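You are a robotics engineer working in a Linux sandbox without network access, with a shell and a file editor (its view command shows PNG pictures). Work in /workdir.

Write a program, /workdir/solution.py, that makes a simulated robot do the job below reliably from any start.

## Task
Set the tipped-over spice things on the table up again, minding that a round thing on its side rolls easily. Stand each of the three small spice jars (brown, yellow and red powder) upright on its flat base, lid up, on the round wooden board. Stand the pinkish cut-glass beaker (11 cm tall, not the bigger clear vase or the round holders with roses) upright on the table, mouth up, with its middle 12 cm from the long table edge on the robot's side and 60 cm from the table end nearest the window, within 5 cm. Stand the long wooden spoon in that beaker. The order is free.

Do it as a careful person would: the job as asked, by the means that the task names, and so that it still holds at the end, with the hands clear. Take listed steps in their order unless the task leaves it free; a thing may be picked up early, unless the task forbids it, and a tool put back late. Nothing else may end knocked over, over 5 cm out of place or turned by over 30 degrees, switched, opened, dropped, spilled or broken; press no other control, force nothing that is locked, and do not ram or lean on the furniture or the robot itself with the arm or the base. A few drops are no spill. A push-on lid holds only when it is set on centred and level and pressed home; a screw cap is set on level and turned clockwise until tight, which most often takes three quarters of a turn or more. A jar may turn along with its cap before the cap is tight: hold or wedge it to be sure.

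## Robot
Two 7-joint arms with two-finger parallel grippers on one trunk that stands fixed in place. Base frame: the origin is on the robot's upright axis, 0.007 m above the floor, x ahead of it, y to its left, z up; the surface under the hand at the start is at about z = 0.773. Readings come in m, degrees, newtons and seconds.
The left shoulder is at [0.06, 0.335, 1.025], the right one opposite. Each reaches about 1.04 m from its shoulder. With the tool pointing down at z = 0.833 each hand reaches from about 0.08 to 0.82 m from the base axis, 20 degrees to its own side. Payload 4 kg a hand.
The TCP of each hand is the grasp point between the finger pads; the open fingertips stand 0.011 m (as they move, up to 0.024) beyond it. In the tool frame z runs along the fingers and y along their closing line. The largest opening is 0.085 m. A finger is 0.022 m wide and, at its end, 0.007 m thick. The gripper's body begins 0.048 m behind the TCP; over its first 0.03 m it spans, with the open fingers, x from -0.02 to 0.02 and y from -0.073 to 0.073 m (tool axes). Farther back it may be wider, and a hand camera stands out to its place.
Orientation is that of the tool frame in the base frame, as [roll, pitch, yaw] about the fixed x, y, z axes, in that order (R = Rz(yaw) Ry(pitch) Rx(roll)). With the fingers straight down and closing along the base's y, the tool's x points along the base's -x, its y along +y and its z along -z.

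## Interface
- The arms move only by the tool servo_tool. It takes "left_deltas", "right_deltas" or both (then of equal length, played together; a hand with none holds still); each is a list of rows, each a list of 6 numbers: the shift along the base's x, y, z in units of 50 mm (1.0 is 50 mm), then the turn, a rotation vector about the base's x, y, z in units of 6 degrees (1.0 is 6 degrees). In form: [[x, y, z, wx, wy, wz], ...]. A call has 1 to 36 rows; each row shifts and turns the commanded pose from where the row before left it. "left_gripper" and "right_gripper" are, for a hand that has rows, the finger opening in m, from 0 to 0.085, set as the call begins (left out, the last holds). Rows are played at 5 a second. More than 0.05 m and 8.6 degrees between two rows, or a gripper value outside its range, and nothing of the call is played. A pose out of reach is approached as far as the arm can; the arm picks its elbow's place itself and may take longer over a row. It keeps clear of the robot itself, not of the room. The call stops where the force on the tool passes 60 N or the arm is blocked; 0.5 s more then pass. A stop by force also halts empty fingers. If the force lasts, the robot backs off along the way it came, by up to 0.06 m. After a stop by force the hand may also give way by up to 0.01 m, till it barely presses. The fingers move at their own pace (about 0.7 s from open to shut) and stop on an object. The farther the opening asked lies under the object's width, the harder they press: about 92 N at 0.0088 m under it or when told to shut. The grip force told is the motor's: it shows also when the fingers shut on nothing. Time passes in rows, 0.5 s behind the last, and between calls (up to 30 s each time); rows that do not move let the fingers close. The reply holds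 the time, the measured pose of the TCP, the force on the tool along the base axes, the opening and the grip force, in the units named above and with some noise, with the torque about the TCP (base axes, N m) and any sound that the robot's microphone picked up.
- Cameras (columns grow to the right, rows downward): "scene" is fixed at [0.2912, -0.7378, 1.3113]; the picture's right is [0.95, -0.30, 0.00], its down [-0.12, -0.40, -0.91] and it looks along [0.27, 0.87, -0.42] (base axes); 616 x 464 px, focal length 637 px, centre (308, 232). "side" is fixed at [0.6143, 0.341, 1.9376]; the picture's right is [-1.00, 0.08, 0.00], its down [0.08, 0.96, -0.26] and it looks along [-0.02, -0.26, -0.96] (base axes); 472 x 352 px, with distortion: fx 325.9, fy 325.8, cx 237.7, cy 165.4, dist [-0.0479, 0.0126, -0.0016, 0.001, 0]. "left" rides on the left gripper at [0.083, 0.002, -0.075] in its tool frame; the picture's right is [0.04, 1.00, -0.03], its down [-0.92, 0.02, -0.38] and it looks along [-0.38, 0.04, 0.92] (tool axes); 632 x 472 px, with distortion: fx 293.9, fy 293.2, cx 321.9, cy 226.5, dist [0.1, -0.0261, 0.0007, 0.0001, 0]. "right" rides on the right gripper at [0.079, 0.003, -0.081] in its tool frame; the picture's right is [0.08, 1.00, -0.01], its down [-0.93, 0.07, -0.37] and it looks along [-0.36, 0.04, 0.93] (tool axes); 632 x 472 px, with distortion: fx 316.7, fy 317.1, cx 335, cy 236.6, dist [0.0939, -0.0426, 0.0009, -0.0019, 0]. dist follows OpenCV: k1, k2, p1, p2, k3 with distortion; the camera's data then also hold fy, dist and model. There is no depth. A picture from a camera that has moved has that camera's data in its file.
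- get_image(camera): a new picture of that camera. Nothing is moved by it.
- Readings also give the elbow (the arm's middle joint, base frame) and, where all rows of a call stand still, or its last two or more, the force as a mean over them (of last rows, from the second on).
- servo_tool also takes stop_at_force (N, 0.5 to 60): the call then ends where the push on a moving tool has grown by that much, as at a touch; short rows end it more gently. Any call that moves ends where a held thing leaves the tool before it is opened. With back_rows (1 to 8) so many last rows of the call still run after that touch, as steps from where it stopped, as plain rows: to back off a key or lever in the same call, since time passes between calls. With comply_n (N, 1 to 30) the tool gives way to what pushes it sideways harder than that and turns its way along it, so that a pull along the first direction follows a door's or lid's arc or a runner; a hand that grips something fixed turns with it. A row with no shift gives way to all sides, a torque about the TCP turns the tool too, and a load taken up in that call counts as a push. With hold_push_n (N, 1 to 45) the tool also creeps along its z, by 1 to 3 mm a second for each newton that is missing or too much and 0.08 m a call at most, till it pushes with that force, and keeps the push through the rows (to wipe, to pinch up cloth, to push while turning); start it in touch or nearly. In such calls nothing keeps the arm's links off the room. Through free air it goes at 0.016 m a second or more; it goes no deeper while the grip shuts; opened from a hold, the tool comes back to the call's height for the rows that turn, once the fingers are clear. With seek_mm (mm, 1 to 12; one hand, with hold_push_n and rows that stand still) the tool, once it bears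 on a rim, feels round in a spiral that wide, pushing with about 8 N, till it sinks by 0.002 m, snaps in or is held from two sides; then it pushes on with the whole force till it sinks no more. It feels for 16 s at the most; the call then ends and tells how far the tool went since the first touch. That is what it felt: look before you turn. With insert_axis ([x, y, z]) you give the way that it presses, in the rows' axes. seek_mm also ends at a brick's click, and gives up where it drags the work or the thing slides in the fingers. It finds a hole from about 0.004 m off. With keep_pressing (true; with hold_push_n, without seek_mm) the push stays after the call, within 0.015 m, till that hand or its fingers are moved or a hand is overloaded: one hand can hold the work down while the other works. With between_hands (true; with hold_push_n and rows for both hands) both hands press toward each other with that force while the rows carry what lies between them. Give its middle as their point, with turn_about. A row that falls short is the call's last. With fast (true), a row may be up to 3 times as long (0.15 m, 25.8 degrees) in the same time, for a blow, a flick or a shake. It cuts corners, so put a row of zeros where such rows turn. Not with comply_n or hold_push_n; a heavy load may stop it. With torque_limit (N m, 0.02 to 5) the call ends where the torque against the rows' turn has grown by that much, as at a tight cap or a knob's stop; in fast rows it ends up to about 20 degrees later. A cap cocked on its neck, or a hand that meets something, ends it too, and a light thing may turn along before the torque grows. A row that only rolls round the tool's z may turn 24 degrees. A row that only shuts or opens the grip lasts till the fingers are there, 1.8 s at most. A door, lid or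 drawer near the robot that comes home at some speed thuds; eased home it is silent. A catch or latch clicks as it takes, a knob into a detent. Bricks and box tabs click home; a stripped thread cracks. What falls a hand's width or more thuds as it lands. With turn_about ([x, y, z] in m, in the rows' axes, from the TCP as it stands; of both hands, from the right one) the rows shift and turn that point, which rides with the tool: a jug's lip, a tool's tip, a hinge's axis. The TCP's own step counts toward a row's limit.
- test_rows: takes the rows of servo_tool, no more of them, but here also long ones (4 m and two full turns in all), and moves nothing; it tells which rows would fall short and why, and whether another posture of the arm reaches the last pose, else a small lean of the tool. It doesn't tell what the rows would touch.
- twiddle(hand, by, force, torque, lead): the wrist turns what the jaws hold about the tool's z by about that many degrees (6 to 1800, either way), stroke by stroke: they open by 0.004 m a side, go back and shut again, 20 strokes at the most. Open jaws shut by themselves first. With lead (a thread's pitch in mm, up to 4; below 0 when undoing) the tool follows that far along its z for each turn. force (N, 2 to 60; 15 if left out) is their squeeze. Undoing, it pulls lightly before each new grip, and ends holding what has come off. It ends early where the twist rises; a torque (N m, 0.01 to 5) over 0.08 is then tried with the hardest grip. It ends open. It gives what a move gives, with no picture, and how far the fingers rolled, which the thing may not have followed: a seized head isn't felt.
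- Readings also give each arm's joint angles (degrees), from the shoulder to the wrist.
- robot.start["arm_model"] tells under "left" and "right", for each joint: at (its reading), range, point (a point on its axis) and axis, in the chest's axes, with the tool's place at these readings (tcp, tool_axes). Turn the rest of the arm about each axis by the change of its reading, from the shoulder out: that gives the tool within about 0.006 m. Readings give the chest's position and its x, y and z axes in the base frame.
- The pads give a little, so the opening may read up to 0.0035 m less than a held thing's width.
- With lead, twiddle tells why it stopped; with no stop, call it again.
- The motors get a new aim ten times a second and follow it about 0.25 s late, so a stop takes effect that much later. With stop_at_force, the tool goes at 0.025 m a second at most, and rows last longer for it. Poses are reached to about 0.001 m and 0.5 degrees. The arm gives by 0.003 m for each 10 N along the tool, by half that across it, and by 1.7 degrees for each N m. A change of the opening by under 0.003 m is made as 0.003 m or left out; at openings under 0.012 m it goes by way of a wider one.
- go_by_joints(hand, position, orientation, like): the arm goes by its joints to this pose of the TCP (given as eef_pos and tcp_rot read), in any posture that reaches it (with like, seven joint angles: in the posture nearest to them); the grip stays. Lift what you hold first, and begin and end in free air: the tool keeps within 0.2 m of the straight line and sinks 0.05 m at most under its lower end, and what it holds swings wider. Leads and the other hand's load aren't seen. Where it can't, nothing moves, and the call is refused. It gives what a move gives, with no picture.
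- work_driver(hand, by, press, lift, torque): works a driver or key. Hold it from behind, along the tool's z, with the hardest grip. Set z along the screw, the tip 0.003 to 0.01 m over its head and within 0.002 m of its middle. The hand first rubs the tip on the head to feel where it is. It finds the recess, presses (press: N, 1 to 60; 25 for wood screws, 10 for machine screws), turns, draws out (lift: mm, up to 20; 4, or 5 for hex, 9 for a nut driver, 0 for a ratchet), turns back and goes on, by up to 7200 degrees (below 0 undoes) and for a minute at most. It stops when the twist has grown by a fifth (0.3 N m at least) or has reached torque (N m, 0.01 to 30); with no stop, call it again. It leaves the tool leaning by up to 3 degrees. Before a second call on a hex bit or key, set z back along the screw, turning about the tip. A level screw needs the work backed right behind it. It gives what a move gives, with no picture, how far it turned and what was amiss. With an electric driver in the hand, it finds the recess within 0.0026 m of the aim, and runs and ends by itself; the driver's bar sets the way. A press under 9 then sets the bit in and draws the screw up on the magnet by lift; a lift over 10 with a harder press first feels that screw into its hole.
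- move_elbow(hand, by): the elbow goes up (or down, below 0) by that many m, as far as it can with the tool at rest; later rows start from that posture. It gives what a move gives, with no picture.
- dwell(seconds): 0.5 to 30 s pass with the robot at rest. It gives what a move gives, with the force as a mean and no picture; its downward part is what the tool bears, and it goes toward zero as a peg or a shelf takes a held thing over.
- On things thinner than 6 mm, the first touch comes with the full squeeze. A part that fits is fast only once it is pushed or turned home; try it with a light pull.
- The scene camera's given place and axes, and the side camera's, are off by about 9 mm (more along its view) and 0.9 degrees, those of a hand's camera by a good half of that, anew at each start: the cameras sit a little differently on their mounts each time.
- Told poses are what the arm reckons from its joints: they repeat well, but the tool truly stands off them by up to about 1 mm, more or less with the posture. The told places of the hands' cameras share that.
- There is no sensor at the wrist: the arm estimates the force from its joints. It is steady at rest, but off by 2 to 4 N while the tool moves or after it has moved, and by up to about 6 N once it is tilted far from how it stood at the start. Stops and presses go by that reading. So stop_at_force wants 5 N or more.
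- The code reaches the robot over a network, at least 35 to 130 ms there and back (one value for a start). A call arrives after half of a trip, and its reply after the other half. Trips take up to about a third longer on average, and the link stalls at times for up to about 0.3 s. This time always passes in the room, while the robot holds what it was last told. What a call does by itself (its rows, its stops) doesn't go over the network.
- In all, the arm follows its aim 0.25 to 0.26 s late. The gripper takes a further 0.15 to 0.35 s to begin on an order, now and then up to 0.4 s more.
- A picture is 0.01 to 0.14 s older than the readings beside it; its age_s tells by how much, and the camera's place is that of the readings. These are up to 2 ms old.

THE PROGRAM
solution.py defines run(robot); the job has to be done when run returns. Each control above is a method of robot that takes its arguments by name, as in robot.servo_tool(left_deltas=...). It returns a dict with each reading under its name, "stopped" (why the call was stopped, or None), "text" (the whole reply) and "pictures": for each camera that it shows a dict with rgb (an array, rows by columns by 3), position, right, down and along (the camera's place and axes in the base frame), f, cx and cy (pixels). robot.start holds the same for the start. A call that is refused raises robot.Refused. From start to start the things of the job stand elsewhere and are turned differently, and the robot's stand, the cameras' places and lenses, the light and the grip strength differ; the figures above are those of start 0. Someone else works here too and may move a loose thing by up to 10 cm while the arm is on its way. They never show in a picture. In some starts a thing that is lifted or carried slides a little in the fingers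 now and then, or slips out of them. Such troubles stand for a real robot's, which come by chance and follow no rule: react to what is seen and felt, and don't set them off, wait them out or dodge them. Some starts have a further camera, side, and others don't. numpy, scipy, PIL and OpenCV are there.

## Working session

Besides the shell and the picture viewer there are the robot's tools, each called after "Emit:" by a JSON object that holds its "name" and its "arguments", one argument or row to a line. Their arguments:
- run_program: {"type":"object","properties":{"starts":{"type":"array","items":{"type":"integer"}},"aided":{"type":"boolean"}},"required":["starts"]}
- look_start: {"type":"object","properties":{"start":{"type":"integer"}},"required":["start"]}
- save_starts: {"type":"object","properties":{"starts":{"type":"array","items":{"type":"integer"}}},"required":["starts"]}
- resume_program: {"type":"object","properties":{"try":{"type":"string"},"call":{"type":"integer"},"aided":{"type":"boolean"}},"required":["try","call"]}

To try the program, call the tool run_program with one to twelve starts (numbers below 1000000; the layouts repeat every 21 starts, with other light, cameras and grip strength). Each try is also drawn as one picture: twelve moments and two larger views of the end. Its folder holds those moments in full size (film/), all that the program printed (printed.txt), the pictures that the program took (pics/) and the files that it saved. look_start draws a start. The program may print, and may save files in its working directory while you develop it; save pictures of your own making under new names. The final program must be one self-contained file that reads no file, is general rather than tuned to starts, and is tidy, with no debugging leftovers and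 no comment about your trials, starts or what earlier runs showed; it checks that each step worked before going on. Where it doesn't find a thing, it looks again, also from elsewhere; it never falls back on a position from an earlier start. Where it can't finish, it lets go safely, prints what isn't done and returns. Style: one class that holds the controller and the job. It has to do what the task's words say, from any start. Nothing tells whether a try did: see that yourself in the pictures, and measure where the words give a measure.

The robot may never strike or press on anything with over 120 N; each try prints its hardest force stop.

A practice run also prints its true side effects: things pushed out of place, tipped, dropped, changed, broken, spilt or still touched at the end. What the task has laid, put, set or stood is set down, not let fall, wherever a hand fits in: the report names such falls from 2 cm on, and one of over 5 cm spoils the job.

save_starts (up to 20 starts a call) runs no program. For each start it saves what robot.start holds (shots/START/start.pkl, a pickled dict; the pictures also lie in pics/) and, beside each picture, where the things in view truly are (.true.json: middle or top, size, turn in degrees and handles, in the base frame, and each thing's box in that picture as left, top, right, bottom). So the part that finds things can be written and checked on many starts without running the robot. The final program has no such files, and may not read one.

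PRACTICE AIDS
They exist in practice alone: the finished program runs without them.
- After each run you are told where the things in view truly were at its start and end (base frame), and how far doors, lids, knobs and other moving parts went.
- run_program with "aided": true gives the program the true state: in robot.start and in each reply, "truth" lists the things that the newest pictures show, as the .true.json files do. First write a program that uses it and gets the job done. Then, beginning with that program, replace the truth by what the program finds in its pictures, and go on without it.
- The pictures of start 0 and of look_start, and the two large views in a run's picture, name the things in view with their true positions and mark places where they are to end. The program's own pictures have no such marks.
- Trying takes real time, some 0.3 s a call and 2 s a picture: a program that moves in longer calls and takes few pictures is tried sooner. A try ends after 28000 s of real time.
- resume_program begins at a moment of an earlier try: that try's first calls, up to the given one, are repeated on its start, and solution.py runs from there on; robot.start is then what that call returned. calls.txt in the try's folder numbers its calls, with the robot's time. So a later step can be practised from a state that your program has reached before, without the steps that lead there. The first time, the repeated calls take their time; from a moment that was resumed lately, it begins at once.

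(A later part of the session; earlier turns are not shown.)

```bash
cd /workdir; cat dev/p4_plan.py dev/p5_job.py dev/debug.py
```

```text
    # ------------------------------------------------------------------ free space

    def height_of(self, thing):
        """A map of how high a thing reaches over the table; vessels count as closed."""
        points = thing.at + thing.size * self.shapes[thing.kind].skin @ thing.axes.T
        cells = np.clip(np.int32(np.rint((points[:, :2] - MAP_ORIGIN) / CELL)), 0, np.subtract(MAP_SHAPE, 1))
        heights = np.zeros(MAP_SHAPE, np.float32)
        if self.stands(thing) and thing.kind != "spoon":
            outline = cv2.convexHull(np.int32(cells[:, ::-1]).copy())
            return cv2.fillConvexPoly(heights, outline, points[:, 2].max() - self.table_z)
        np.maximum.at(heights, tuple(cells.T), points[:, 2] - self.table_z)
        return cv2.morphologyEx(heights, cv2.MORPH_CLOSE, self.disc(0.012))

    def map_obstacles(self, things):
        """Sets the relief that the hand and its load have to stay above, once for each margin."""
        board = self.height_of(self.scene.board)
        heights = np.max([self.scene.clutter] + [self.height_of(thing) for thing in things], 0)
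        self.relief = np.array([cv2.dilate(np.maximum(board, heights + margin * np.float32(heights > 0)),
                                           self.disc(margin)) for margin in MARGINS])

    def hand_points(self, opening):
        """Points on the hand's surface, in the tool's frame."""
        half, tip = opening / 2, self.finger_reach(opening)
        finger = (((-0.011, 0.011), (half, half + 0.008), (tip - 0.018, tip)),
                  ((-0.011, 0.011), (half, half + 0.014), (tip - 0.040, tip - 0.018)),
                  ((-0.018, 0.018), (half, half + 0.029), (tip - 0.062, tip - 0.040)))
        parts = []
        for box in finger + HAND_BOXES:
            spacing = 0.008 if box in finger else 0.02
            points = np.array(list(itertools.product(*(np.linspace(a, b, int((b - a) / spacing) + 2) for a, b in box))))
            points = points[(points[..., None] == np.array(box)).any((1, 2))]
            parts += [points, points * (1, -1, 1)] if box in finger else [points]
        return np.vstack(parts)

    def headroom(self, at, axes, points, margin=slice(None)):
        """How far these points of the tool's frame stay over the relief; the hand's body wants more room."""
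        placed = points @ axes.T + at
        cells = np.clip(np.int32((placed[:, :2] - MAP_ORIGIN) / CELL + 0.5), 0, np.subtract(MAP_SHAPE, 1))
        heights = placed[:, 2] - self.table_z - 0.01 * (points[:, 2] < -0.06)
        return (heights - self.relief[margin, cells[:, 0], cells[:, 1]]).min(-1)

    def overhead(self, start, end):
        """A way for an empty hand: straight up, across well over everything, and straight down."""
        way, points = np.linspace(start, end, 21), self.hand_points(WIDE)
        lowest = [pose[2] - self.headroom(pose[:3], axes, points, -1) for pose, axes in zip(way, self.axes_of(way))]
        height = max(max(lowest) + 0.03, self.table_z + 0.21)
        return [pose + RISE * max(height - pose[2], 0) for pose in (start, end)] + [end]

    def low_way(self, start, end, points):
        """Ways for a loaded hand from over one pose to over another, round obstacles; the lowest first."""
        part = np.linspace(0, 1, 29)
        bends = [np.zeros(3)] + [far * way for far in (0.035, 0.07, 0.12) for way in self.orientations(0, 45)[:, :, 0]]
        ways = []
        for bend, turning in itertools.product(bends, ((0.05, 0.95), (0.05, 0.65), (0.35, 0.95))):
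            way = start + part[:, None] * (end - start)
            way[:, 3:] = start[3:] + np.interp(part, turning, (0, 1))[:, None] * (end - start)[3:]
            way[:, :3] += np.sin(np.pi * part)[:, None] * bend
            axes = self.axes_of(way)
            from_ends = np.minimum(*(np.linalg.norm(way[:, :2] - pose[:2], axis=1) for pose in (start, end)))
            margins = np.digitize(from_ends, (0.008, 0.02, 0.04))
            needed = np.array([pose[2] + CARRY_HEIGHT - self.headroom(pose[:3], turn, points, margin)
                               for pose, turn, margin in zip(way, axes, margins)])
            needed = ndimage.maximum_filter1d(needed, 3)
            way[:, 2] = np.minimum(np.maximum.accumulate(needed), np.maximum.accumulate(needed[::-1])[::-1])
            ways.append((way[:, 2].mean() + way[:, 2].max() + 0.15 * np.linalg.norm(bend) - 0.02 * np.ptp(turning), way))
        return [way for _, way in sorted(ways, key=lambda pair: pair[0])]

    # ------------------------------------------------------------------ planning

    def grasps(self, thing):
        """The ways to take a thing, as the tool's place and axes in the thing's frame; the hand is toward its x."""
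        grip = GRIPS[thing.kind]
        radius = {"jar": JAR_RADIUS, "beaker": BEAKER_RADIUS, "spoon": HANDLE_RADIUS}[thing.kind]
        for (i, height), (j, slant), (k, opening), camera in itertools.product(
                enumerate(grip.heights), enumerate(np.radians(grip.slants)), enumerate(grip.openings), (1, -1)):
            fingers, closing = -np.array([np.cos(slant), 0, np.sin(slant)]), np.array([0, camera, 0])
            drop = self.finger_reach(grip.shut + 0.005) * np.cos(slant) + 0.011 * np.sin(slant)
            out = 0 if self.stands(thing) else max(drop - 0.85 * radius, 0)
            yield Record(at=np.array([out, 0, height * thing.size]), opening=opening, shut=grip.shut * thing.size,
                         axes=np.column_stack([np.cross(closing, fingers), closing, fingers]),
                         cost=0.4 * i + 0.25 * j + 0.8 * k)

    def reach_for(self, hand, grasp, at, axes):
        """The hand's poses for a grasp of a thing at many poses, and how hard each is for the arm."""
        tool, tcp = axes @ grasp.axes, at + axes @ grasp.at
        shoulder = SHOULDER * (1, SIDE[hand], 1)
        strain = np.zeros(len(tool))
        for back in (STAND_OFF, 0):
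            wrist = tcp - (WRIST_TO_TCP + back) * tool[:, :, 2]
            x, y, z = (wrist - shoulder).T
            far, heading = np.sqrt(x * x + y * y + z * z), np.arctan2(y, x)
            poses = self.pose_of(tcp, tool, np.degrees(heading))
            pitch = np.arcsin(z / far) - np.arccos(np.clip((far ** 2 + FOREARM ** 2 - UPPER_ARM ** 2)
                                                           / (2 * far * FOREARM), -1, 1))
            forearm = np.column_stack([np.cos(pitch) * np.cos(heading), np.cos(pitch) * np.sin(heading), np.sin(pitch)])
            bend = np.degrees(np.arccos(np.clip((forearm * tool[:, :, 2]).sum(1), -1, 1)))
            for value, easy, limit in ((far, 0.60, 0.70), (far, 0.36, 0.27), (bend, 80, 115), (bend, 20, -15),
                                       (abs(poses[:, 5] - np.degrees(heading)), 120, 190),
                                       (SIDE[hand] * wrist[:, 1], 0.05, -0.15),
                                       (np.hypot(wrist[:, 0], wrist[:, 1]), 0.30, 0.20)):
                part = np.maximum((value - easy) / (limit - easy), 0)
                strain += np.where(part < 1, 1.5 * part ** 2, np.inf)
        return poses, strain

    def best_pose(self, hand, grasp, points, options):
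        """Of a thing's optional poses (places, axes, costs), the one that suits the hand best: cost, pose, number."""
        at, axes, costs = options
        poses, strain = self.reach_for(hand, grasp, at, axes)
        costs = costs + strain
        for plan in self.failed:
            for pose in (plan.take, plan.put) * (plan.hand == hand):
                costs += np.exp(-(((poses - pose) / (0.04, 0.04, 0.04, 20, 20, 30)) ** 2).sum(1))
        best = (np.inf, None, None)
        for k in np.argsort(costs):
            if costs[k] >= best[0]:
                break
            room = self.headroom(poses[k, :3], axes[k] @ grasp.axes, points)
            cost = costs[k] + (room < 0) @ TIGHTNESS + 100 * max(-room[0], 0)
            if cost < best[0]:
                best = (cost, poses[k], k)
        return best

    @staticmethod
    def options(places, costs, axes):
        """All pairs of a place and an orientation."""
        return np.repeat(places, len(axes), 0), np.tile(axes, (len(places), 1, 1)), np.repeat(costs, len(axes))

    def plans(self, thing, make_goals, extra=0.0):
        """For each hand and grasp, the best plan to move a thing to one of its goals."""
        self.map_obstacles([other for other in self.scene.things if other is not thing])
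        goals = make_goals(thing)
        starts = self.options([thing.at], [0.0], self.orientations(0, 15) if self.stands(thing) else [thing.axes])
        plans = []
        for grasp in self.grasps(thing) if len(goals[0]) else ():
            points = self.hand_points(grasp.opening)
            swept = np.vstack([points - back * UP for back in (0, STAND_OFF / 2, STAND_OFF)])
            for hand in SIDE:
                take_cost, take, i = self.best_pose(hand, grasp, swept, starts)
                put_cost, put, k = self.best_pose(hand, grasp, swept, goals)
                if take_cost + put_cost < np.inf:
                    plans.append(Record(hand=hand, grasp=grasp, take=take, put=put, relief=self.relief, found=thing,
                                        thing=self.changed(thing, axes=starts[1][i]),
                                        goal=self.changed(thing, at=goals[0][k], axes=goals[1][k]),
                                        cost=extra + grasp.cost + take_cost + put_cost + abs(put - take)[5] / 400))
        return plans

    def elbow_room(self, points, floor):
        """The distance from points to the nearest obstacle that reaches over that height."""
        room = CELL * ndimage.distance_transform_edt(self.relief[0] < floor + 0.005)
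        return ndimage.map_coordinates(room, np.moveaxis((points[..., :2] - MAP_ORIGIN) / CELL, -1, 0), order=1)

    def jar_goals(self, jar):
        """Free places as far in on the board as the bowl allows, the jars keeping their order from right to left."""
        board = self.scene.board
        angles, radii = np.arange(-90, 111, 10), np.arange(0.09, BOARD_RADIUS * board.size - 0.036, 0.002)
        outward = Rotation.from_euler("z", -angles, degrees=True).apply(np.r_[-self.table_axes[:, 0], 0])
        spots = np.r_[board.at[:2], self.table_z + BOARD_HEIGHT] + radii[:, None, None] * outward
        free = self.elbow_room(spots, BOARD_HEIGHT) > JAR_RADIUS + 0.015
        usable = np.flatnonzero(free.any(0))
        inmost = free.argmax(0)[usable]
        spots = spots[inmost, usable]
        rank = sum(self.on_table(other.at)[1] < self.on_table(jar.at)[1] for other in self.scene.jars)
        costs = 30 * (radii[inmost] - radii[0]) + ((angles[usable] - JAR_ANGLES[rank]) / 16) ** 2
        return self.options(spots, costs, self.orientations(0, 15))

    def beaker_place(self):
        return np.r_[self.corner + self.table_axes @ (FROM_EDGE, FROM_END), self.table_z]

    def beaker_goals(self, _):
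        shifts = np.vstack([np.zeros(3), 0.7 * WELL_PLACED * self.orientations(0, 45)[:, :, 0]])
        spots = self.beaker_place() + shifts
        lack = np.maximum(BEAKER_RADIUS + 0.01 - self.elbow_room(spots, 0), 0)
        return self.options(spots, 150 * np.linalg.norm(shifts, axis=1) + 700 * lack, self.orientations(0, 15))

    def spoon_goals(self, _):
        """The spoon's tip on the beaker's floor, its handle leaning away from the hand.

        The hand best comes from the front, so that the other hand's camera sees the spoon's lean.
        """
        axes = self.orientations(SPOON_LEAN, 10)
        return self.scene.beaker.at + BEAKER_FLOOR * UP + 0.003 * axes[:, :, 0], axes, 2 * axes[:, 1, 0] ** 4

    def side_goals(self, thing):
        """Free places on the table's front strip for a thing that is in the way."""
        from_edge, from_end = self.on_table(self.cells)
        region = (from_edge > 0.06) & (from_edge < 0.2) & (from_end > 0.15) & (abs(self.cells[..., 1]) < 0.6)
        turns = self.orientations(0, 30) @ thing.axes
        at, axes, _ = self.options(self.places(region, thing.at[2] - self.table_z, 15), 0.0, turns)
        length = thing.size * self.shapes[thing.kind].skin[:, 2].max()
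        spine = at + np.linspace(0, length, 8)[:, None, None] * axes[:, :, 2]
        room = np.minimum(self.elbow_room(spine, 0), np.linalg.norm((spine - self.beaker_place())[..., :2], axis=2) - 0.04)
        room = np.where(self.on_table(spine)[0] > 0.04, room, 0).min(0)
        costs = 3 * np.linalg.norm(at - thing.at, axis=1) + 30 * np.maximum(0.14 - room, 0)
        return at[room > 0.055], axes[room > 0.055], costs[room > 0.055]

    def next_plans(self, jars, beaker_placed):
        """Plans for the jars, else the beaker, else the spoon; where all are cramped, also for making room."""
        beaker, spoon = self.scene.beaker, self.scene.spoon
        spoon_lies = spoon and not self.stands(spoon)
        plans, targets = [], []
        if jars:
            targets = [jar.at for jar in jars]
            for jar in jars:
                plans += self.plans(jar, self.jar_goals)
        elif beaker and not beaker_placed:
            targets = [self.beaker_place()]
            plans = self.plans(beaker, self.beaker_goals)
        elif beaker and spoon_lies:
            plans = self.plans(spoon, self.spoon_goals)
        if targets and min([plan.cost for plan in plans], default=np.inf) > TIGHTNESS[0]:
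            for thing in [spoon] * bool(spoon_lies) + [beaker] * bool(jars and beaker):
                footprint = self.cells[self.height_of(thing) > 0]
                if np.linalg.norm(footprint[:, None] - np.array(targets)[:, :2], axis=2).min() < 0.11:
                    plans += self.plans(thing, self.side_goals, 3.0)
        return plans

    def choose(self, jars, beaker_placed):
        """The cheapest plan that the arm can follow."""
        for _ in range(20):
            plan = min(self.next_plans(jars, beaker_placed), key=lambda plan: plan.cost, default=None)
            if not plan:
                break
            self.relief = plan.relief
            taking = self.overhead(self.pose[plan.hand], self.backed(plan.take, STAND_OFF)) + [plan.take]
            if any(self.can_follow(plan.hand, [*taking, *way[::4], plan.put, self.backed(plan.put, STAND_OFF)])
                   for way in self.carrying_ways(plan, plan.take)[:3]):
                return plan
            self.failed.append(self.changed(plan, relief=None))
        raise RuntimeError("what is left was not found or is out of reach")

    def carrying_ways(self, plan, start):
        load = (plan.thing.size * self.shapes[plan.thing.kind].skin[::3] - plan.grasp.at) @ plan.grasp.axes
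        return self.low_way(start, plan.put, np.vstack([self.hand_points(plan.grasp.shut + 0.006), load]))

    # ------------------------------------------------------------------ handling

    def refit(self, thing, views, pivot):
        """Finds a thing on the table again in fresh views; it has to be about where it was."""
        turns = [] if self.stands(thing) else [0.015 if thing.kind == "spoon" else 0.04]
        found = self.fit(thing, views, turns=turns, pivot=pivot)
        if found.score < 0.5 * min(thing.score, 0.8) or np.linalg.norm(found.at - thing.at) > 0.012:
            raise RuntimeError(f"the {thing.kind} is no longer where it was")
        return found

    def tool_pose(self, thing, grasp, spin):
        return self.pose_of(thing.at + thing.axes @ grasp.at, thing.axes @ grasp.axes, spin)

    def approach(self, plan):
        """Goes before the thing, looks at it from close by, and gives the plan with its place put right."""
        hand, grasp = plan.hand, plan.grasp
        self.watch(next(other for other in SIDE if other != hand), plan.put[:3])
        self.move({hand: self.overhead(self.pose[hand], self.backed(plan.take, STAND_OFF))},
                  **{hand + "_gripper": grasp.opening})
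        thing = self.refit(plan.thing, self.look([hand]), grasp.at[2])
        return self.changed(plan, thing=thing, take=self.tool_pose(thing, grasp, plan.take[5]))

    def grip(self, plan):
        """Feels its way in, with a last look just before the thing, and shuts the fingers."""
        hand = plan.hand
        self.move({hand: [self.backed(plan.take, 0.07), self.backed(plan.take, 0.045)]}, stop_at_force=TOUCH)
        thing = self.refit(plan.thing, self.look([hand]), plan.grasp.at[2])
        take = self.tool_pose(thing, plan.grasp, plan.take[5])
        self.move({hand: [self.backed(take, 0.035), take]}, stop_at_force=TOUCH)
        self.set_fingers(hand, plan.grasp.shut)
        self.held_width = self.reading[hand + "_gripper_width"]
        if not self.holds(hand):
            raise RuntimeError(f"the fingers missed the {thing.kind}")

    def in_hand(self, plan, views):
        """Gives the plan for the load as it now sits: it may have slid along the pads or turned between them."""
        pose, grasp = self.pose[plan.hand], plan.grasp
        tool = self.axes_of(pose)
        axes = tool @ grasp.axes.T
        x, y, z = axes.T
        freedom = dict(shifts=(0.003 * x, 0.001 * y, 0.005 * z), turns=(0.005, 0.05))
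        held = self.fit(self.changed(plan.thing, at=pose[:3] - axes @ grasp.at, axes=axes), views,
                        pivot=grasp.at[2], **freedom)

        spare = self.shapes[held.kind].skin[:, 2].max() - grasp.at[2]
        slides = np.array(list(itertools.product(np.arange(-0.02, 0.021, 0.004), [0], np.arange(-0.01, spare, 0.005))))
        turns = Rotation.from_rotvec(np.arange(-40, 41, 2.5)[:, None] * y, degrees=True).as_matrix() @ axes
        slides, turns, _ = self.options(slides, 0, turns)
        places = pose[:3] - np.einsum("nij,nj->ni", turns, grasp.at + slides)
        k = self.support(held.kind, views, places, turns, held.size, "soft").argmax()
        slid = self.fit(self.changed(held, at=places[k], axes=turns[k]), views, pivot=grasp.at[2], **freedom)

        held = slid if slid.score > held.score + 0.15 else held
        if held.score > 0.4:
            grasp = self.changed(grasp, at=(pose[:3] - held.at) @ held.axes, axes=held.axes.T @ tool)
        return self.changed(plan, grasp=grasp, put=self.tool_pose(plan.goal, grasp, plan.put[5]))

    def carry(self, plan):
        """Carries the load over its goal in short legs, feeling after each, and looking where it goes high.

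        Gives the plan for the load as it then sits, and whether it got there without sliding much.
        """
        hand = plan.hand
        ways = self.carrying_ways(plan, self.pose[hand])
        way = next((way for way in ways[:8] if self.can_follow(hand, [*way[::4], plan.put])), ways[0])
        way = self.steps(hand, way, 0.01, 8)
        feet = way[:, :3] - self.axes_of(way) @ (plan.grasp.at @ plan.grasp.axes)
        legs = np.cumsum(np.linalg.norm(np.diff(feet, axis=0), axis=1)) // 0.022
        ends = np.r_[np.flatnonzero(np.diff(legs)) + 1, len(way) - 1]
        for first, last in zip(np.r_[0, ends] + 1, ends):
            self.move({hand: way[first:last + 1]})
            if not self.holds_firmly(hand):
                raise RuntimeError(f"the {plan.thing.kind} is slipping out")
            if last == ends[-1] or feet[last, 2] > self.table_z + CARRY_HEIGHT + 0.015 and last > 0.6 * len(way):
                seen = self.in_hand(plan, self.look())
                if np.linalg.norm(seen.grasp.at @ seen.grasp.axes - plan.grasp.at @ plan.grasp.axes) > 0.016:
                    return seen, False
        self.move({hand: [seen.put + RISE * (way[-1, 2] - plan.put[2])]}, shift=0.01)
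        return seen, True

    def deliver(self, plan):
        """Brings the load to its goal and lowers it until it bears."""
        hand = plan.hand
        for _ in range(5):
            plan, arrived = self.carry(plan)
            if not arrived:
                continue
            put = plan.put.copy()
            if plan.goal.kind == "spoon" and self.stands(plan.goal):
                put[:3] += self.refit(self.scene.beaker, self.look(), 0).at - self.scene.beaker.at
            over = put + RISE * (self.pose[hand][2] - put[2])
            self.drive({hand: [over, put + 0.005 * RISE, put - 0.02 * RISE]}, (0.01, 0.02, 0.0012), stop_at_force=TOUCH)
            if not self.holds(hand):
                raise RuntimeError(f"the {plan.thing.kind} slipped out")
            if self.pose[hand][2] < put[2] + 0.02:
                return
            self.move({hand: [over]}, shift=0.01)
        raise RuntimeError(f"the {plan.thing.kind} could not be set down")

    def carry_out(self, plan):
        """Moves one thing. If that fails, a load is put back, or else set down where it is."""
        plan, hand = self.approach(plan), plan.hand
        thing = plan.thing
        try:
            self.grip(plan)
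            self.deliver(plan)
            thing = plan.goal
        except (RuntimeError, self.robot.Refused):
            self.failed.append(self.changed(plan, relief=None))
            self.read(self.robot.dwell(seconds=1.0), {})
            with suppress(RuntimeError):
                if self.holds_firmly(hand):
                    self.deliver(self.changed(plan, goal=thing, put=plan.take))
            if self.holds(hand):
                low = self.pose[hand] + RISE * (self.table_z + 0.02 - self.pose[hand][2])
                self.drive({hand: [low]}, 0.003, stop_at_force=TOUCH)
            raise
        finally:
            self.map_obstacles([other for other in self.scene.things if other is not plan.found] + [thing])
            self.set_fingers(hand, plan.grasp.opening)
            self.drive({hand: [self.backed(self.pose[hand], STAND_OFF)]}, 0.012)

    # ------------------------------------------------------------------ the job

    def survey(self):
        """Looks the table over and leaves the hands at rest."""
        views = self.look() if self.corner is None else []
        self.rest()
        views += self.tour()
        self.rest()
        if self.corner is None:
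            self.calibrate(views)
            self.find_corner(self.top_view(views, 0))
        self.understand(views[-2 * len(STATIONS):])

    def on_board(self, jar):
        board = self.scene.board
        return (self.stands(jar) and jar.at[2] > self.table_z + BOARD_HEIGHT / 2
                and np.linalg.norm((jar.at - board.at)[:2]) < BOARD_RADIUS * board.size - 0.03)

    def take_stock(self):
        """Gives the jars still to move, whether the beaker is at its place, and in words what is not done."""
        jars, beaker, spoon = self.scene.jars, self.scene.beaker, self.scene.spoon
        astray = [jar for jar in jars if not self.on_board(jar)]
        placed = beaker and self.stands(beaker) and np.linalg.norm(beaker.at - self.beaker_place()) < WELL_PLACED
        missing = 3 - len(jars) + len(astray)
        checks = ((missing == 0, f"standing {missing} of the jars on the board"),
                  (placed, "standing the beaker at its place"),
                  (spoon and self.stands(spoon), "standing the spoon in the beaker"))
        return astray, placed, [words for done, words in checks if not done]

    def work(self):
        start = self.robot.start
        self.read(start, {hand: self.mirrored(hand, np.array([[0, 0, 0, 0, 0, -start[hand + "_joint angles"][6]]]))
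                          for hand in SIDE})
        undone = ["the whole job"]
        for rounds_left in reversed(range(MOST_ROUNDS)):
            try:
                self.survey()
                jars, beaker_placed, undone = self.take_stock()
                if not undone or not rounds_left or self.doubt >= MOST_DOUBT:
                    break
                self.carry_out(self.choose(jars, beaker_placed))
                self.doubt, self.failed = 0, []
            except (RuntimeError, self.robot.Refused) as trouble:
                print(f"Looking again, since {trouble}.")
                self.doubt += 1
        print("Not done: " + "; ".join(undone) + "." if undone else "All done.")


def run(robot):
    SpiceTable(robot).work()


import pickle, traceback, time
np.set_printoptions(precision=3, suppress=True, linewidth=220)
def _log(*a):
    print(*[round(float(x), 4) if isinstance(x, (float, np.floating)) else x for x in a], file=open('dbg.txt', 'a'))
class _Spy:
    def __init__(s, robot):
        s.r = robot; s.start = robot.start; s.Refused = robot.Refused; s.n = 0; s.truth = {}; s.pics = 0; s.see(robot.start)
    def see(s, r):
        for t in r.get('truth') or []:
            if 'centre' in t and t['name'] != 'lid': s.truth[t['name']] = t
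    def __getattr__(s, name):
        def call(**kw):
            s.n += 1
            try: r = getattr(s.r, name)(**kw)
            except Exception as e:
                _log('  #', s.n, name, 'REFUSED', e); raise
            s.see(r)
            if name == 'get_image': s.pics += 1
            elif name == 'test_rows':
                if 'every row is in reach' not in r: _log('  #', s.n, 'test', r['text'][:260].replace('\n', ' '))
            else:
                hs = [h for h in SIDE if h + '_deltas' in kw or kw.get('hand') == h]
                odd = [(k, v) for k, v in r.items() if 'reach' in k or 'sound' in k or 'heard' in k]
                if len(hs) == 1 or r['stopped'] or odd:
                    _log('  #', s.n, name[:5], r['t'], *[f"{h[0]} n{len(kw.get(h + '_deltas', []))} {np.array(r[h + '_eef_pos'])} F{np.round(r[h + '_wrist_force'])} w{r[h + '_gripper_width']} g{r[h + '_grasp_force']} q{np.int32(r[h + '_joint angles'])} e{r[h + '_elbow'][2]:.2f}" for h in hs], r['stopped'] or '', odd or '')
            return r
        return call
class _Dev(SpiceTable):
    shots = []; events = []; scores = []
    def err(s, t):
        mid = t.at + t.axes[:, 2] * t.size * {'jar': 0.0515, 'beaker': 0.0555, 'spoon': 0.148}.get(t.kind, 0.05)
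        c = [(np.linalg.norm(mid - v['centre']), k, np.int32(1000 * (mid - v['centre']))) for k, v in s.robot.truth.items() if t.kind in k or t.kind == 'cup']
        return f"{t.kind} {mid} ax{t.axes[:, 2].round(2)} sz{t.size:.2f} sc{t.score:.2f}" + (' ~%s %s' % min(c, key=lambda x: x[0])[1:] if c else '')
    def make_view(s, hand, picture):
        v = super().make_view(hand, picture); v.no = len(s.shots)
        s.shots.append(dict(hand=hand, pose=s.pose[hand].copy(), width=s.reading[hand + '_gripper_width'], call=s.robot.n, truth=dict(s.robot.truth),
                            pic={k: x for k, x in picture.items() if k != 'rgb'}))
        return v
    def understand(s, views):
        s.events.append(('survey', [v.no for v in views]))
        super().understand(views)
        _log('SURVEY', views[0].no, 'table', s.table_z, 'place', s.beaker_place(), 'board', s.scene.board.at, s.scene.board.size, s.scene.board.score)
        for t in s.scene.things: _log('    ', s.err(t))
    def choose(s, *a):
        p = super().choose(*a)
        _log('PLAN', p.thing.kind, p.hand, round(p.cost, 1), p.grasp.opening, p.take, p.put)
        return p
    def refit(s, thing, views, pivot):
        s.events.append(('refit', [v.no for v in views], thing))
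        try: f = super().refit(thing, views, pivot)
        except RuntimeError:
            _log('REFIT failed', views[0].no, s.err(s.lastfit), 'was', s.err(thing)); raise
        _log('REFIT', views[0].no, s.err(f), 'moved', np.int32(1000 * (f.at - thing.at))); return f
    def fit(s, *a, **k):
        s.lastfit = super().fit(*a, **k); s.scores = s.scores[-1:] + [s.lastfit.score]; return s.lastfit
    def in_hand(s, plan, views, *a):
        f = super().in_hand(plan, views, *a)
        s.events.append(('inhand', [v.no for v in views], s.changed(plan, relief=None)))
        def held(p):
            ax = s.axes_of(s.pose[p.hand]) @ p.grasp.axes.T
            return s.err(s.changed(p.thing, at=s.pose[p.hand][:3] - ax @ p.grasp.at, axes=ax)).split('~')[-1]
        ang = np.degrees(Rotation.from_matrix(f.grasp.axes @ plan.grasp.axes.T).magnitude())
        _log('INHAND', views[0].no, 'sc%.2f/%.2f' % tuple(s.scores[-2:]), 'slide', np.int32(1000 * (f.grasp.at - plan.grasp.at)), 'turn %.0f' % ang, 'fit', held(f), 'assumed', held(plan)[-14:]); return f
def run(robot):
    j = _Dev(_Spy(robot))
    try: j.work()
    finally:
        import resource; _log('RSS', resource.getrusage(0).ru_maxrss // 1024, 'cpu', time.process_time())
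        pickle.dump(dict(shots=j.shots, events=j.events, seat=j.seat, white=j.white, table_z=j.table_z, corner=j.corner, table_axes=j.table_axes), open('log.pkl', 'wb'))
```

Emit:
{"name": "run_program", "arguments": {
  "starts": [1,4,5,7,8,10,11,13,14,16],
  "aided": true
}}

```text
start 1: the program ran to its end; ended at 604 s after 407 calls; force stops 0; side effects: none; picture: runs/008_start1/film.png
truly, at the start (base frame, m): cumin jar middle [0.622, 0.072, 0.802], turned -76.0 degrees; round wooden board middle [0.877, 0.102, 0.793], turned -85.0 degrees; turmeric jar middle [0.691, -0.087, 0.802], turned 132.0 degrees; paprika jar middle [0.706, 0.177, 0.832], turned 96.0 degrees; cut glass beaker middle [0.715, -0.192, 0.835], turned -82.0 degrees; table front strip top [0.549, 0.059, 0.781], turned -85.0 degrees; wooden spoon middle [0.494, 0.451, 0.788], turned 10.0 degrees; lid middle [0.523, 0.277, 0.888], turned 65.0 degrees; masala tin middle [0.523, 0.277, 0.837], turned 65.0 degrees; lid middle [0.706, 0.177, 0.877], turned 96.0 degrees; lid middle [0.579, 0.061, 0.802], turned -76.0 degrees
truly, at the end (base frame, m): cumin jar middle [0.77, 0.092, 0.855], turned 86.0 degrees; round wooden board middle [0.877, 0.102, 0.793], turned -85.0 degrees; turmeric jar middle [0.807, -0.001, 0.855], turned 46.0 degrees; paprika jar middle [0.803, 0.177, 0.855], turned 125.0 degrees; cut glass beaker middle [0.551, -0.092, 0.835], turned 53.0 degrees; table front strip top [0.549, 0.059, 0.781], turned -85.0 degrees; wooden spoon middle [0.588, -0.105, 0.922], turned 158.0 degrees; lid middle [0.523, 0.277, 0.888], turned 65.0 degrees; masala tin middle [0.523, 0.277, 0.837], turned 65.0 degrees
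truly, parts that move: kitchen scale tare button slides from 0 (shut) to 2 (open) mm: -0 at the start, -0 to -0 on the way, -0 at the end
All done.

start 4: the program ran to its end; ended at 629 s after 386 calls; force stops 0; side effects: none; picture: runs/008_start4/film.png
truly, at the start (base frame, m): cumin jar middle [0.598, -0.111, 0.792], turned 100.0 degrees; round wooden board middle [0.849, -0.015, 0.783], turned -89.0 degrees; turmeric jar middle [0.634, -0.177, 0.791], turned -52.0 degrees; paprika jar middle [0.683, 0.07, 0.822], turned 166.0 degrees; cut glass beaker middle [0.666, -0.273, 0.825], turned -97.0 degrees; table front strip top [0.519, -0.036, 0.771], turned -89.0 degrees; wooden spoon middle [0.481, 0.201, 0.778], turned 107.0 degrees; lid middle [0.683, 0.07, 0.866], turned 166.0 degrees; lid middle [0.554, -0.119, 0.792], turned 100.0 degrees; lid middle [0.599, -0.204, 0.791], turned -52.0 degrees
truly, at the end (base frame, m): cumin jar middle [0.747, -0.02, 0.844], turned -135.0 degrees; round wooden board middle [0.849, -0.015, 0.783], turned -89.0 degrees; turmeric jar middle [0.756, -0.099, 0.844], turned 90.0 degrees; paprika jar middle [0.784, 0.053, 0.844], turned -164.0 degrees; cut glass beaker middle [0.509, -0.185, 0.825], turned -23.0 degrees; table front strip top [0.519, -0.036, 0.771], turned -89.0 degrees; wooden spoon middle [0.536, -0.215, 0.912], turned 130.0 degrees; kitchen scale tare button middle [0.658, 0.518, 0.79], slid to -0.0 (shut 0.0, open 0.002); steel snack bowl middle [0.683, 0.407, 0.791], turned -136.0 degrees
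truly, parts that move: kitchen scale tare button slides from 0 (shut) to 2 (open) mm: -0 at the start, -0 to -0 on the way, -0 at the end
All done.

start 5: the program ran to its end; ended at 619 s after 378 calls; force stops 0; side effects: none; picture: runs/008_start5/film.png
truly, at the start (base frame, m): cumin jar middle [0.618, 0.023, 0.795], turned 107.0 degrees; round wooden board middle [0.897, 0.089, 0.786], turned -87.0 degrees; turmeric jar middle [0.678, -0.099, 0.795], turned -46.0 degrees; paprika jar middle [0.631, 0.208, 0.795], turned -107.0 degrees; cut glass beaker middle [0.716, -0.191, 0.829], turned -81.0 degrees; table front strip top [0.568, 0.056, 0.774], turned -87.0 degrees; wooden spoon middle [0.534, 0.246, 0.781], turned 130.0 degrees; lid middle [0.588, 0.221, 0.794], turned -107.0 degrees; lid middle [0.566, -0.372, 0.881], turned -94.0 degrees; lid middle [0.575, 0.01, 0.795], turned 107.0 degrees
truly, at the end (base frame, m): cumin jar middle [0.796, 0.095, 0.847], turned -53.0 degrees; round wooden board middle [0.897, 0.089, 0.786], turned -87.0 degrees; turmeric jar middle [0.814, 0.011, 0.847], turned 45.0 degrees; paprika jar middle [0.836, 0.168, 0.847], turned 75.0 degrees; cut glass beaker middle [0.568, -0.091, 0.829], turned -95.0 degrees; table front strip top [0.568, 0.056, 0.774], turned -87.0 degrees; wooden spoon middle [0.602, -0.111, 0.917], turned 150.0 degrees; lid middle [0.566, -0.372, 0.881], turned -94.0 degrees; masala tin middle [0.566, -0.372, 0.83], turned -94.0 degrees; mug middle [0.513, 0.546, 0.821], turned -96.0 degrees
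truly, parts that move: kitchen scale tare button slides from 0 (shut) to 2 (open) mm: -0 at the start, -0 to -0 on the way, -0 at the end
All done.

start 7: the program ran to its end; ended at 577 s after 369 calls; force stops 0; side effects: none; picture: runs/008_start7/film.png
truly, at the start (base frame, m): cumin jar middle [0.606, -0.062, 0.803], turned 99.0 degrees; round wooden board middle [0.877, 0.009, 0.795], turned -91.0 degrees; turmeric jar middle [0.663, -0.142, 0.803], turned -53.0 degrees; paprika jar middle [0.638, 0.114, 0.803], turned -118.0 degrees; cut glass beaker middle [0.688, -0.262, 0.836], turned -98.0 degrees; table front strip top [0.546, -0.002, 0.782], turned -91.0 degrees; wooden spoon middle [0.557, 0.45, 0.79], turned -97.0 degrees; lid middle [0.554, -0.433, 0.889], turned -28.0 degrees; lid middle [0.599, 0.135, 0.803], turned -118.0 degrees; lid middle [0.562, -0.068, 0.803], turned 99.0 degrees; lid middle [0.627, -0.169, 0.802], turned -53.0 degrees; masala tin middle [0.554, -0.433, 0.838], turned -28.0 degrees
truly, at the end (base frame, m): cumin jar middle [0.769, 0.012, 0.856], turned -98.0 degrees; round wooden board middle [0.877, 0.009, 0.795], turned -91.0 degrees; turmeric jar middle [0.785, -0.067, 0.856], turned 75.0 degrees; paprika jar middle [0.809, 0.089, 0.856], turned 26.0 degrees; cut glass beaker middle [0.537, -0.15, 0.836], turned -98.0 degrees; table front strip top [0.546, -0.002, 0.782], turned -91.0 degrees; wooden spoon middle [0.569, -0.173, 0.923], turned 142.0 degrees; lid middle [0.554, -0.433, 0.889], turned -28.0 degrees; masala tin middle [0.554, -0.433, 0.838], turned -28.0 degrees
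truly, parts that move: kitchen scale tare button slides from 0 (shut) to 2 (open) mm: -0 at the start, -0 to -0 on the way, -0 at the end
All done.

start 8: the program ran to its end; ended at 573 s after 367 calls; force stops 0; side effects: none; picture: runs/008_start8/film.png
truly, at the start (base frame, m): cumin jar middle [0.566, 0.06, 0.795], turned -75.0 degrees; round wooden board middle [0.827, 0.104, 0.787], turned -84.0 degrees; turmeric jar middle [0.608, -0.09, 0.795], turned -51.0 degrees; paprika jar middle [0.653, 0.171, 0.826], turned 50.0 degrees; cut glass beaker middle [0.663, -0.178, 0.83], turned -87.0 degrees; table front strip top [0.5, 0.052, 0.774], turned -84.0 degrees; wooden spoon middle [0.408, 0.288, 0.782], turned 69.0 degrees; lid middle [0.653, 0.171, 0.87], turned 50.0 degrees; lid middle [0.523, 0.049, 0.795], turned -75.0 degrees; lid middle [0.522, -0.324, 0.882], turned 21.0 degrees; masala tin middle [0.522, -0.324, 0.831], turned 21.0 degrees; lid middle [0.573, -0.118, 0.795], turned -51.0 degrees
truly, at the end (base frame, m): cumin jar middle [0.725, 0.097, 0.848], turned 75.0 degrees; round wooden board middle [0.827, 0.104, 0.787], turned -84.0 degrees; turmeric jar middle [0.742, 0.021, 0.848], turned 89.0 degrees; paprika jar middle [0.752, 0.175, 0.848], turned 84.0 degrees; cut glass beaker middle [0.508, -0.101, 0.83], turned -44.0 degrees; table front strip top [0.5, 0.052, 0.774], turned -84.0 degrees; wooden spoon middle [0.537, -0.129, 0.918], turned 136.0 degrees; lid middle [0.522, -0.324, 0.882], turned 21.0 degrees; lid middle [0.409, 0.596, 0.882], turned -175.0 degrees; masala tin middle [0.522, -0.324, 0.831], turned 21.0 degrees; masala tin middle [0.409, 0.596, 0.831], turned -175.0 degrees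; steel snack bowl middle [0.628, 0.53, 0.796], turned -122.0 degrees; kitchen scale tare button middle [0.552, 0.626, 0.793], slid to -0.0 (shut 0.0, open 0.002)
truly, parts that move: kitchen scale tare button slides from 0 (shut) to 2 (open) mm: -0 at the start, -0 to -0 on the way, -0 at the end
Looking again, since the beaker is slipping out.
All done.

start 10: the program ran to its end; ended at 720 s after 399 calls; force stops 0; side effects: none; picture: runs/008_start10/film.png
truly, at the start (base frame, m): cumin jar middle [0.554, -0.024, 0.796], turned -76.0 degrees; round wooden board middle [0.846, -0.013, 0.787], turned -89.0 degrees; turmeric jar middle [0.614, -0.186, 0.795], turned -51.0 degrees; paprika jar middle [0.68, 0.07, 0.826], turned -89.0 degrees; cut glass beaker middle [0.662, -0.288, 0.83], turned -90.0 degrees; table front strip top [0.516, -0.033, 0.774], turned -89.0 degrees; wooden spoon middle [0.541, 0.143, 0.782], turned -101.0 degrees; lid middle [0.552, -0.472, 0.882], turned -178.0 degrees; lid middle [0.511, -0.035, 0.796], turned -76.0 degrees; lid middle [0.579, -0.214, 0.795], turned -51.0 degrees; lid middle [0.68, 0.07, 0.87], turned -89.0 degrees; masala tin middle [0.552, -0.472, 0.831], turned -178.0 degrees
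truly, at the end (base frame, m): cumin jar middle [0.742, -0.01, 0.848], turned 118.0 degrees; round wooden board middle [0.846, -0.013, 0.787], turned -89.0 degrees; turmeric jar middle [0.769, -0.1, 0.848], turned 90.0 degrees; paprika jar middle [0.782, 0.06, 0.848], turned -59.0 degrees; cut glass beaker middle [0.505, -0.185, 0.83], turned -76.0 degrees; table front strip top [0.516, -0.033, 0.774], turned -89.0 degrees; wooden spoon middle [0.49, -0.221, 0.919], turned 67.0 degrees; lid middle [0.552, -0.472, 0.882], turned -178.0 degrees; mug middle [0.455, 0.424, 0.82], turned 136.0 degrees; masala tin middle [0.552, -0.472, 0.831], turned -178.0 degrees; steel snack bowl middle [0.662, 0.412, 0.795], turned -93.0 degrees
truly, parts that move: kitchen scale tare button slides from 0 (shut) to 2 (open) mm: -0 at the start, -0 to -0 on the way, -0 at the end
Looking again, since the beaker is no longer where it was.
Looking again, since the arm was stopped: stopped in row 4 (left hand): the held thing left the tool; the commanded pose is now the measured one.
All done.

start 11: the program ran to its end; ended at 572 s after 364 calls; force stops 0; side effects: none; picture: runs/008_start11/film.png
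truly, at the start (base frame, m): cumin jar middle [0.6, -0.088, 0.809], turned 85.0 degrees; round wooden board middle [0.839, -0.065, 0.801], turned -96.0 degrees; turmeric jar middle [0.631, -0.216, 0.809], turned 121.0 degrees; paprika jar middle [0.685, 0.04, 0.839], turned 96.0 degrees; cut glass beaker middle [0.616, -0.302, 0.842], turned -78.0 degrees; table front strip top [0.508, -0.048, 0.788], turned -96.0 degrees; wooden spoon middle [0.637, 0.111, 0.796], turned 87.0 degrees; lid middle [0.685, 0.04, 0.884], turned 96.0 degrees; lid middle [0.556, -0.084, 0.809], turned 85.0 degrees; lid middle [0.593, -0.239, 0.809], turned 121.0 degrees
truly, at the end (base frame, m): cumin jar middle [0.733, -0.049, 0.862], turned -20.0 degrees; round wooden board middle [0.839, -0.065, 0.801], turned -96.0 degrees; turmeric jar middle [0.742, -0.155, 0.862], turned 33.0 degrees; paprika jar middle [0.776, 0.027, 0.862], turned 126.0 degrees; cut glass beaker middle [0.483, -0.189, 0.842], turned -63.0 degrees; table front strip top [0.508, -0.048, 0.788], turned -96.0 degrees; wooden spoon middle [0.508, -0.218, 0.929], turned 130.0 degrees
truly, parts that move: kitchen scale tare button slides from 0 (shut) to 2 (open) mm: -0 at the start, -0 to -0 on the way, -0 at the end
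All done.

start 13: the program ran to its end; ended at 530 s after 329 calls; force stops 0; side effects: none; picture: runs/008_start13/film.png
truly, at the start (base frame, m): cumin jar middle [0.613, -0.093, 0.797], turned 97.0 degrees; round wooden board middle [0.862, -0.034, 0.788], turned -91.0 degrees; turmeric jar middle [0.642, -0.184, 0.797], turned -57.0 degrees; paprika jar middle [0.699, 0.055, 0.827], turned 89.0 degrees; cut glass beaker middle [0.667, -0.305, 0.831], turned -107.0 degrees; table front strip top [0.531, -0.041, 0.776], turned -91.0 degrees; wooden spoon middle [0.498, 0.033, 0.783], turned 113.0 degrees; tumbler middle [0.484, -0.406, 0.821], turned 17.0 degrees; lid middle [0.605, -0.208, 0.797], turned -57.0 degrees
truly, at the end (base frame, m): cumin jar middle [0.756, -0.033, 0.849], turned -64.0 degrees; round wooden board middle [0.862, -0.034, 0.788], turned -91.0 degrees; turmeric jar middle [0.774, -0.107, 0.849], turned 92.0 degrees; paprika jar middle [0.793, 0.046, 0.849], turned 120.0 degrees; cut glass beaker middle [0.515, -0.198, 0.831], turned -92.0 degrees; table front strip top [0.531, -0.041, 0.776], turned -91.0 degrees; wooden spoon middle [0.545, -0.225, 0.918], turned 137.0 degrees; tumbler middle [0.484, -0.406, 0.821], turned 17.0 degrees; mug middle [0.55, 0.325, 0.824], turned 168.0 degrees
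truly, parts that move: kitchen scale tare button slides from 0 (shut) to 2 (open) mm: -0 at the start, -0 to -0 on the way, -0 at the end
All done.

start 14: the program ran to its end; ended at 635 s after 398 calls; force stops 0; side effects: none; picture: runs/008_start14/film.png
truly, at the start (base frame, m): cumin jar middle [0.621, 0.061, 0.795], turned -75.0 degrees; round wooden board middle [0.892, 0.072, 0.786], turned -88.0 degrees; turmeric jar middle [0.662, -0.109, 0.795], turned -52.0 degrees; paprika jar middle [0.72, 0.149, 0.825], turned 71.0 degrees; cut glass beaker middle [0.707, -0.194, 0.828], turned -102.0 degrees; table front strip top [0.562, 0.048, 0.774], turned -88.0 degrees; wooden spoon middle [0.468, 0.435, 0.781], turned -103.0 degrees; lid middle [0.628, 0.288, 0.881], turned 2.0 degrees; lid middle [0.627, -0.136, 0.794], turned -52.0 degrees; lid middle [0.578, 0.049, 0.795], turned -75.0 degrees; masala tin middle [0.628, 0.288, 0.83], turned 2.0 degrees; lid middle [0.72, 0.149, 0.87], turned 71.0 degrees
truly, at the end (base frame, m): cumin jar middle [0.776, 0.069, 0.848], turned 104.0 degrees; round wooden board middle [0.892, 0.072, 0.786], turned -88.0 degrees; turmeric jar middle [0.806, -0.004, 0.848], turned 105.0 degrees; paprika jar middle [0.827, 0.145, 0.848], turned 7.0 degrees; cut glass beaker middle [0.556, -0.102, 0.828], turned -103.0 degrees; table front strip top [0.562, 0.048, 0.774], turned -88.0 degrees; wooden spoon middle [0.591, -0.119, 0.914], turned 152.0 degrees; lid middle [0.628, 0.288, 0.881], turned 2.0 degrees; masala tin middle [0.628, 0.288, 0.83], turned 2.0 degrees; lid middle [0.538, 0.726, 0.881], turned 146.0 degrees
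truly, parts that move: kitchen scale tare button slides from 0 (shut) to 2 (open) mm: -0 at the start, -0 to -0 on the way, -0 at the end
All done.

start 16: the program ran to its end; ended at 568 s after 359 calls; force stops 0; side effects: none; picture: runs/008_start16/film.png
truly, at the start (base frame, m): cumin jar middle [0.585, 0.049, 0.794], turned -73.0 degrees; round wooden board middle [0.853, 0.115, 0.786], turned -84.0 degrees; turmeric jar middle [0.644, -0.074, 0.794], turned -47.0 degrees; paprika jar middle [0.68, 0.186, 0.824], turned -177.0 degrees; cut glass beaker middle [0.693, -0.172, 0.827], turned -87.0 degrees; table front strip top [0.527, 0.063, 0.773], turned -84.0 degrees; wooden spoon middle [0.471, 0.179, 0.781], turned 71.0 degrees; lid middle [0.43, 0.456, 0.88], turned 63.0 degrees; lid middle [0.68, 0.186, 0.869], turned -177.0 degrees; lid middle [0.542, 0.036, 0.794], turned -73.0 degrees; masala tin middle [0.43, 0.456, 0.829], turned 63.0 degrees; lid middle [0.607, -0.329, 0.88], turned -167.0 degrees
truly, at the end (base frame, m): cumin jar middle [0.736, 0.138, 0.847], turned 15.0 degrees; round wooden board middle [0.854, 0.115, 0.786], turned -84.0 degrees; turmeric jar middle [0.77, 0.024, 0.847], turned 90.0 degrees; paprika jar middle [0.775, 0.182, 0.847], turned -148.0 degrees; cut glass beaker middle [0.535, -0.087, 0.827], turned -86.0 degrees; table front strip top [0.527, 0.063, 0.773], turned -84.0 degrees; wooden spoon middle [0.567, -0.11, 0.913], turned 145.0 degrees; lid middle [0.43, 0.456, 0.88], turned 63.0 degrees; lid middle [0.607, -0.329, 0.88], turned -167.0 degrees; masala tin middle [0.43, 0.456, 0.829], turned 63.0 degrees; masala tin middle [0.607, -0.329, 0.829], turned -167.0 degrees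; steel snack bowl middle [0.657, 0.531, 0.793], turned -119.0 degrees
truly, parts that move: kitchen scale tare button slides from 0 (shut) to 2 (open) mm: -0 at the start, -0 to -0 on the way, -0 at the end
Looking again, since the arm was stopped: stopped in row 8 (left hand): the held thing left the tool; the commanded pose is now the measured one.
All done.
```

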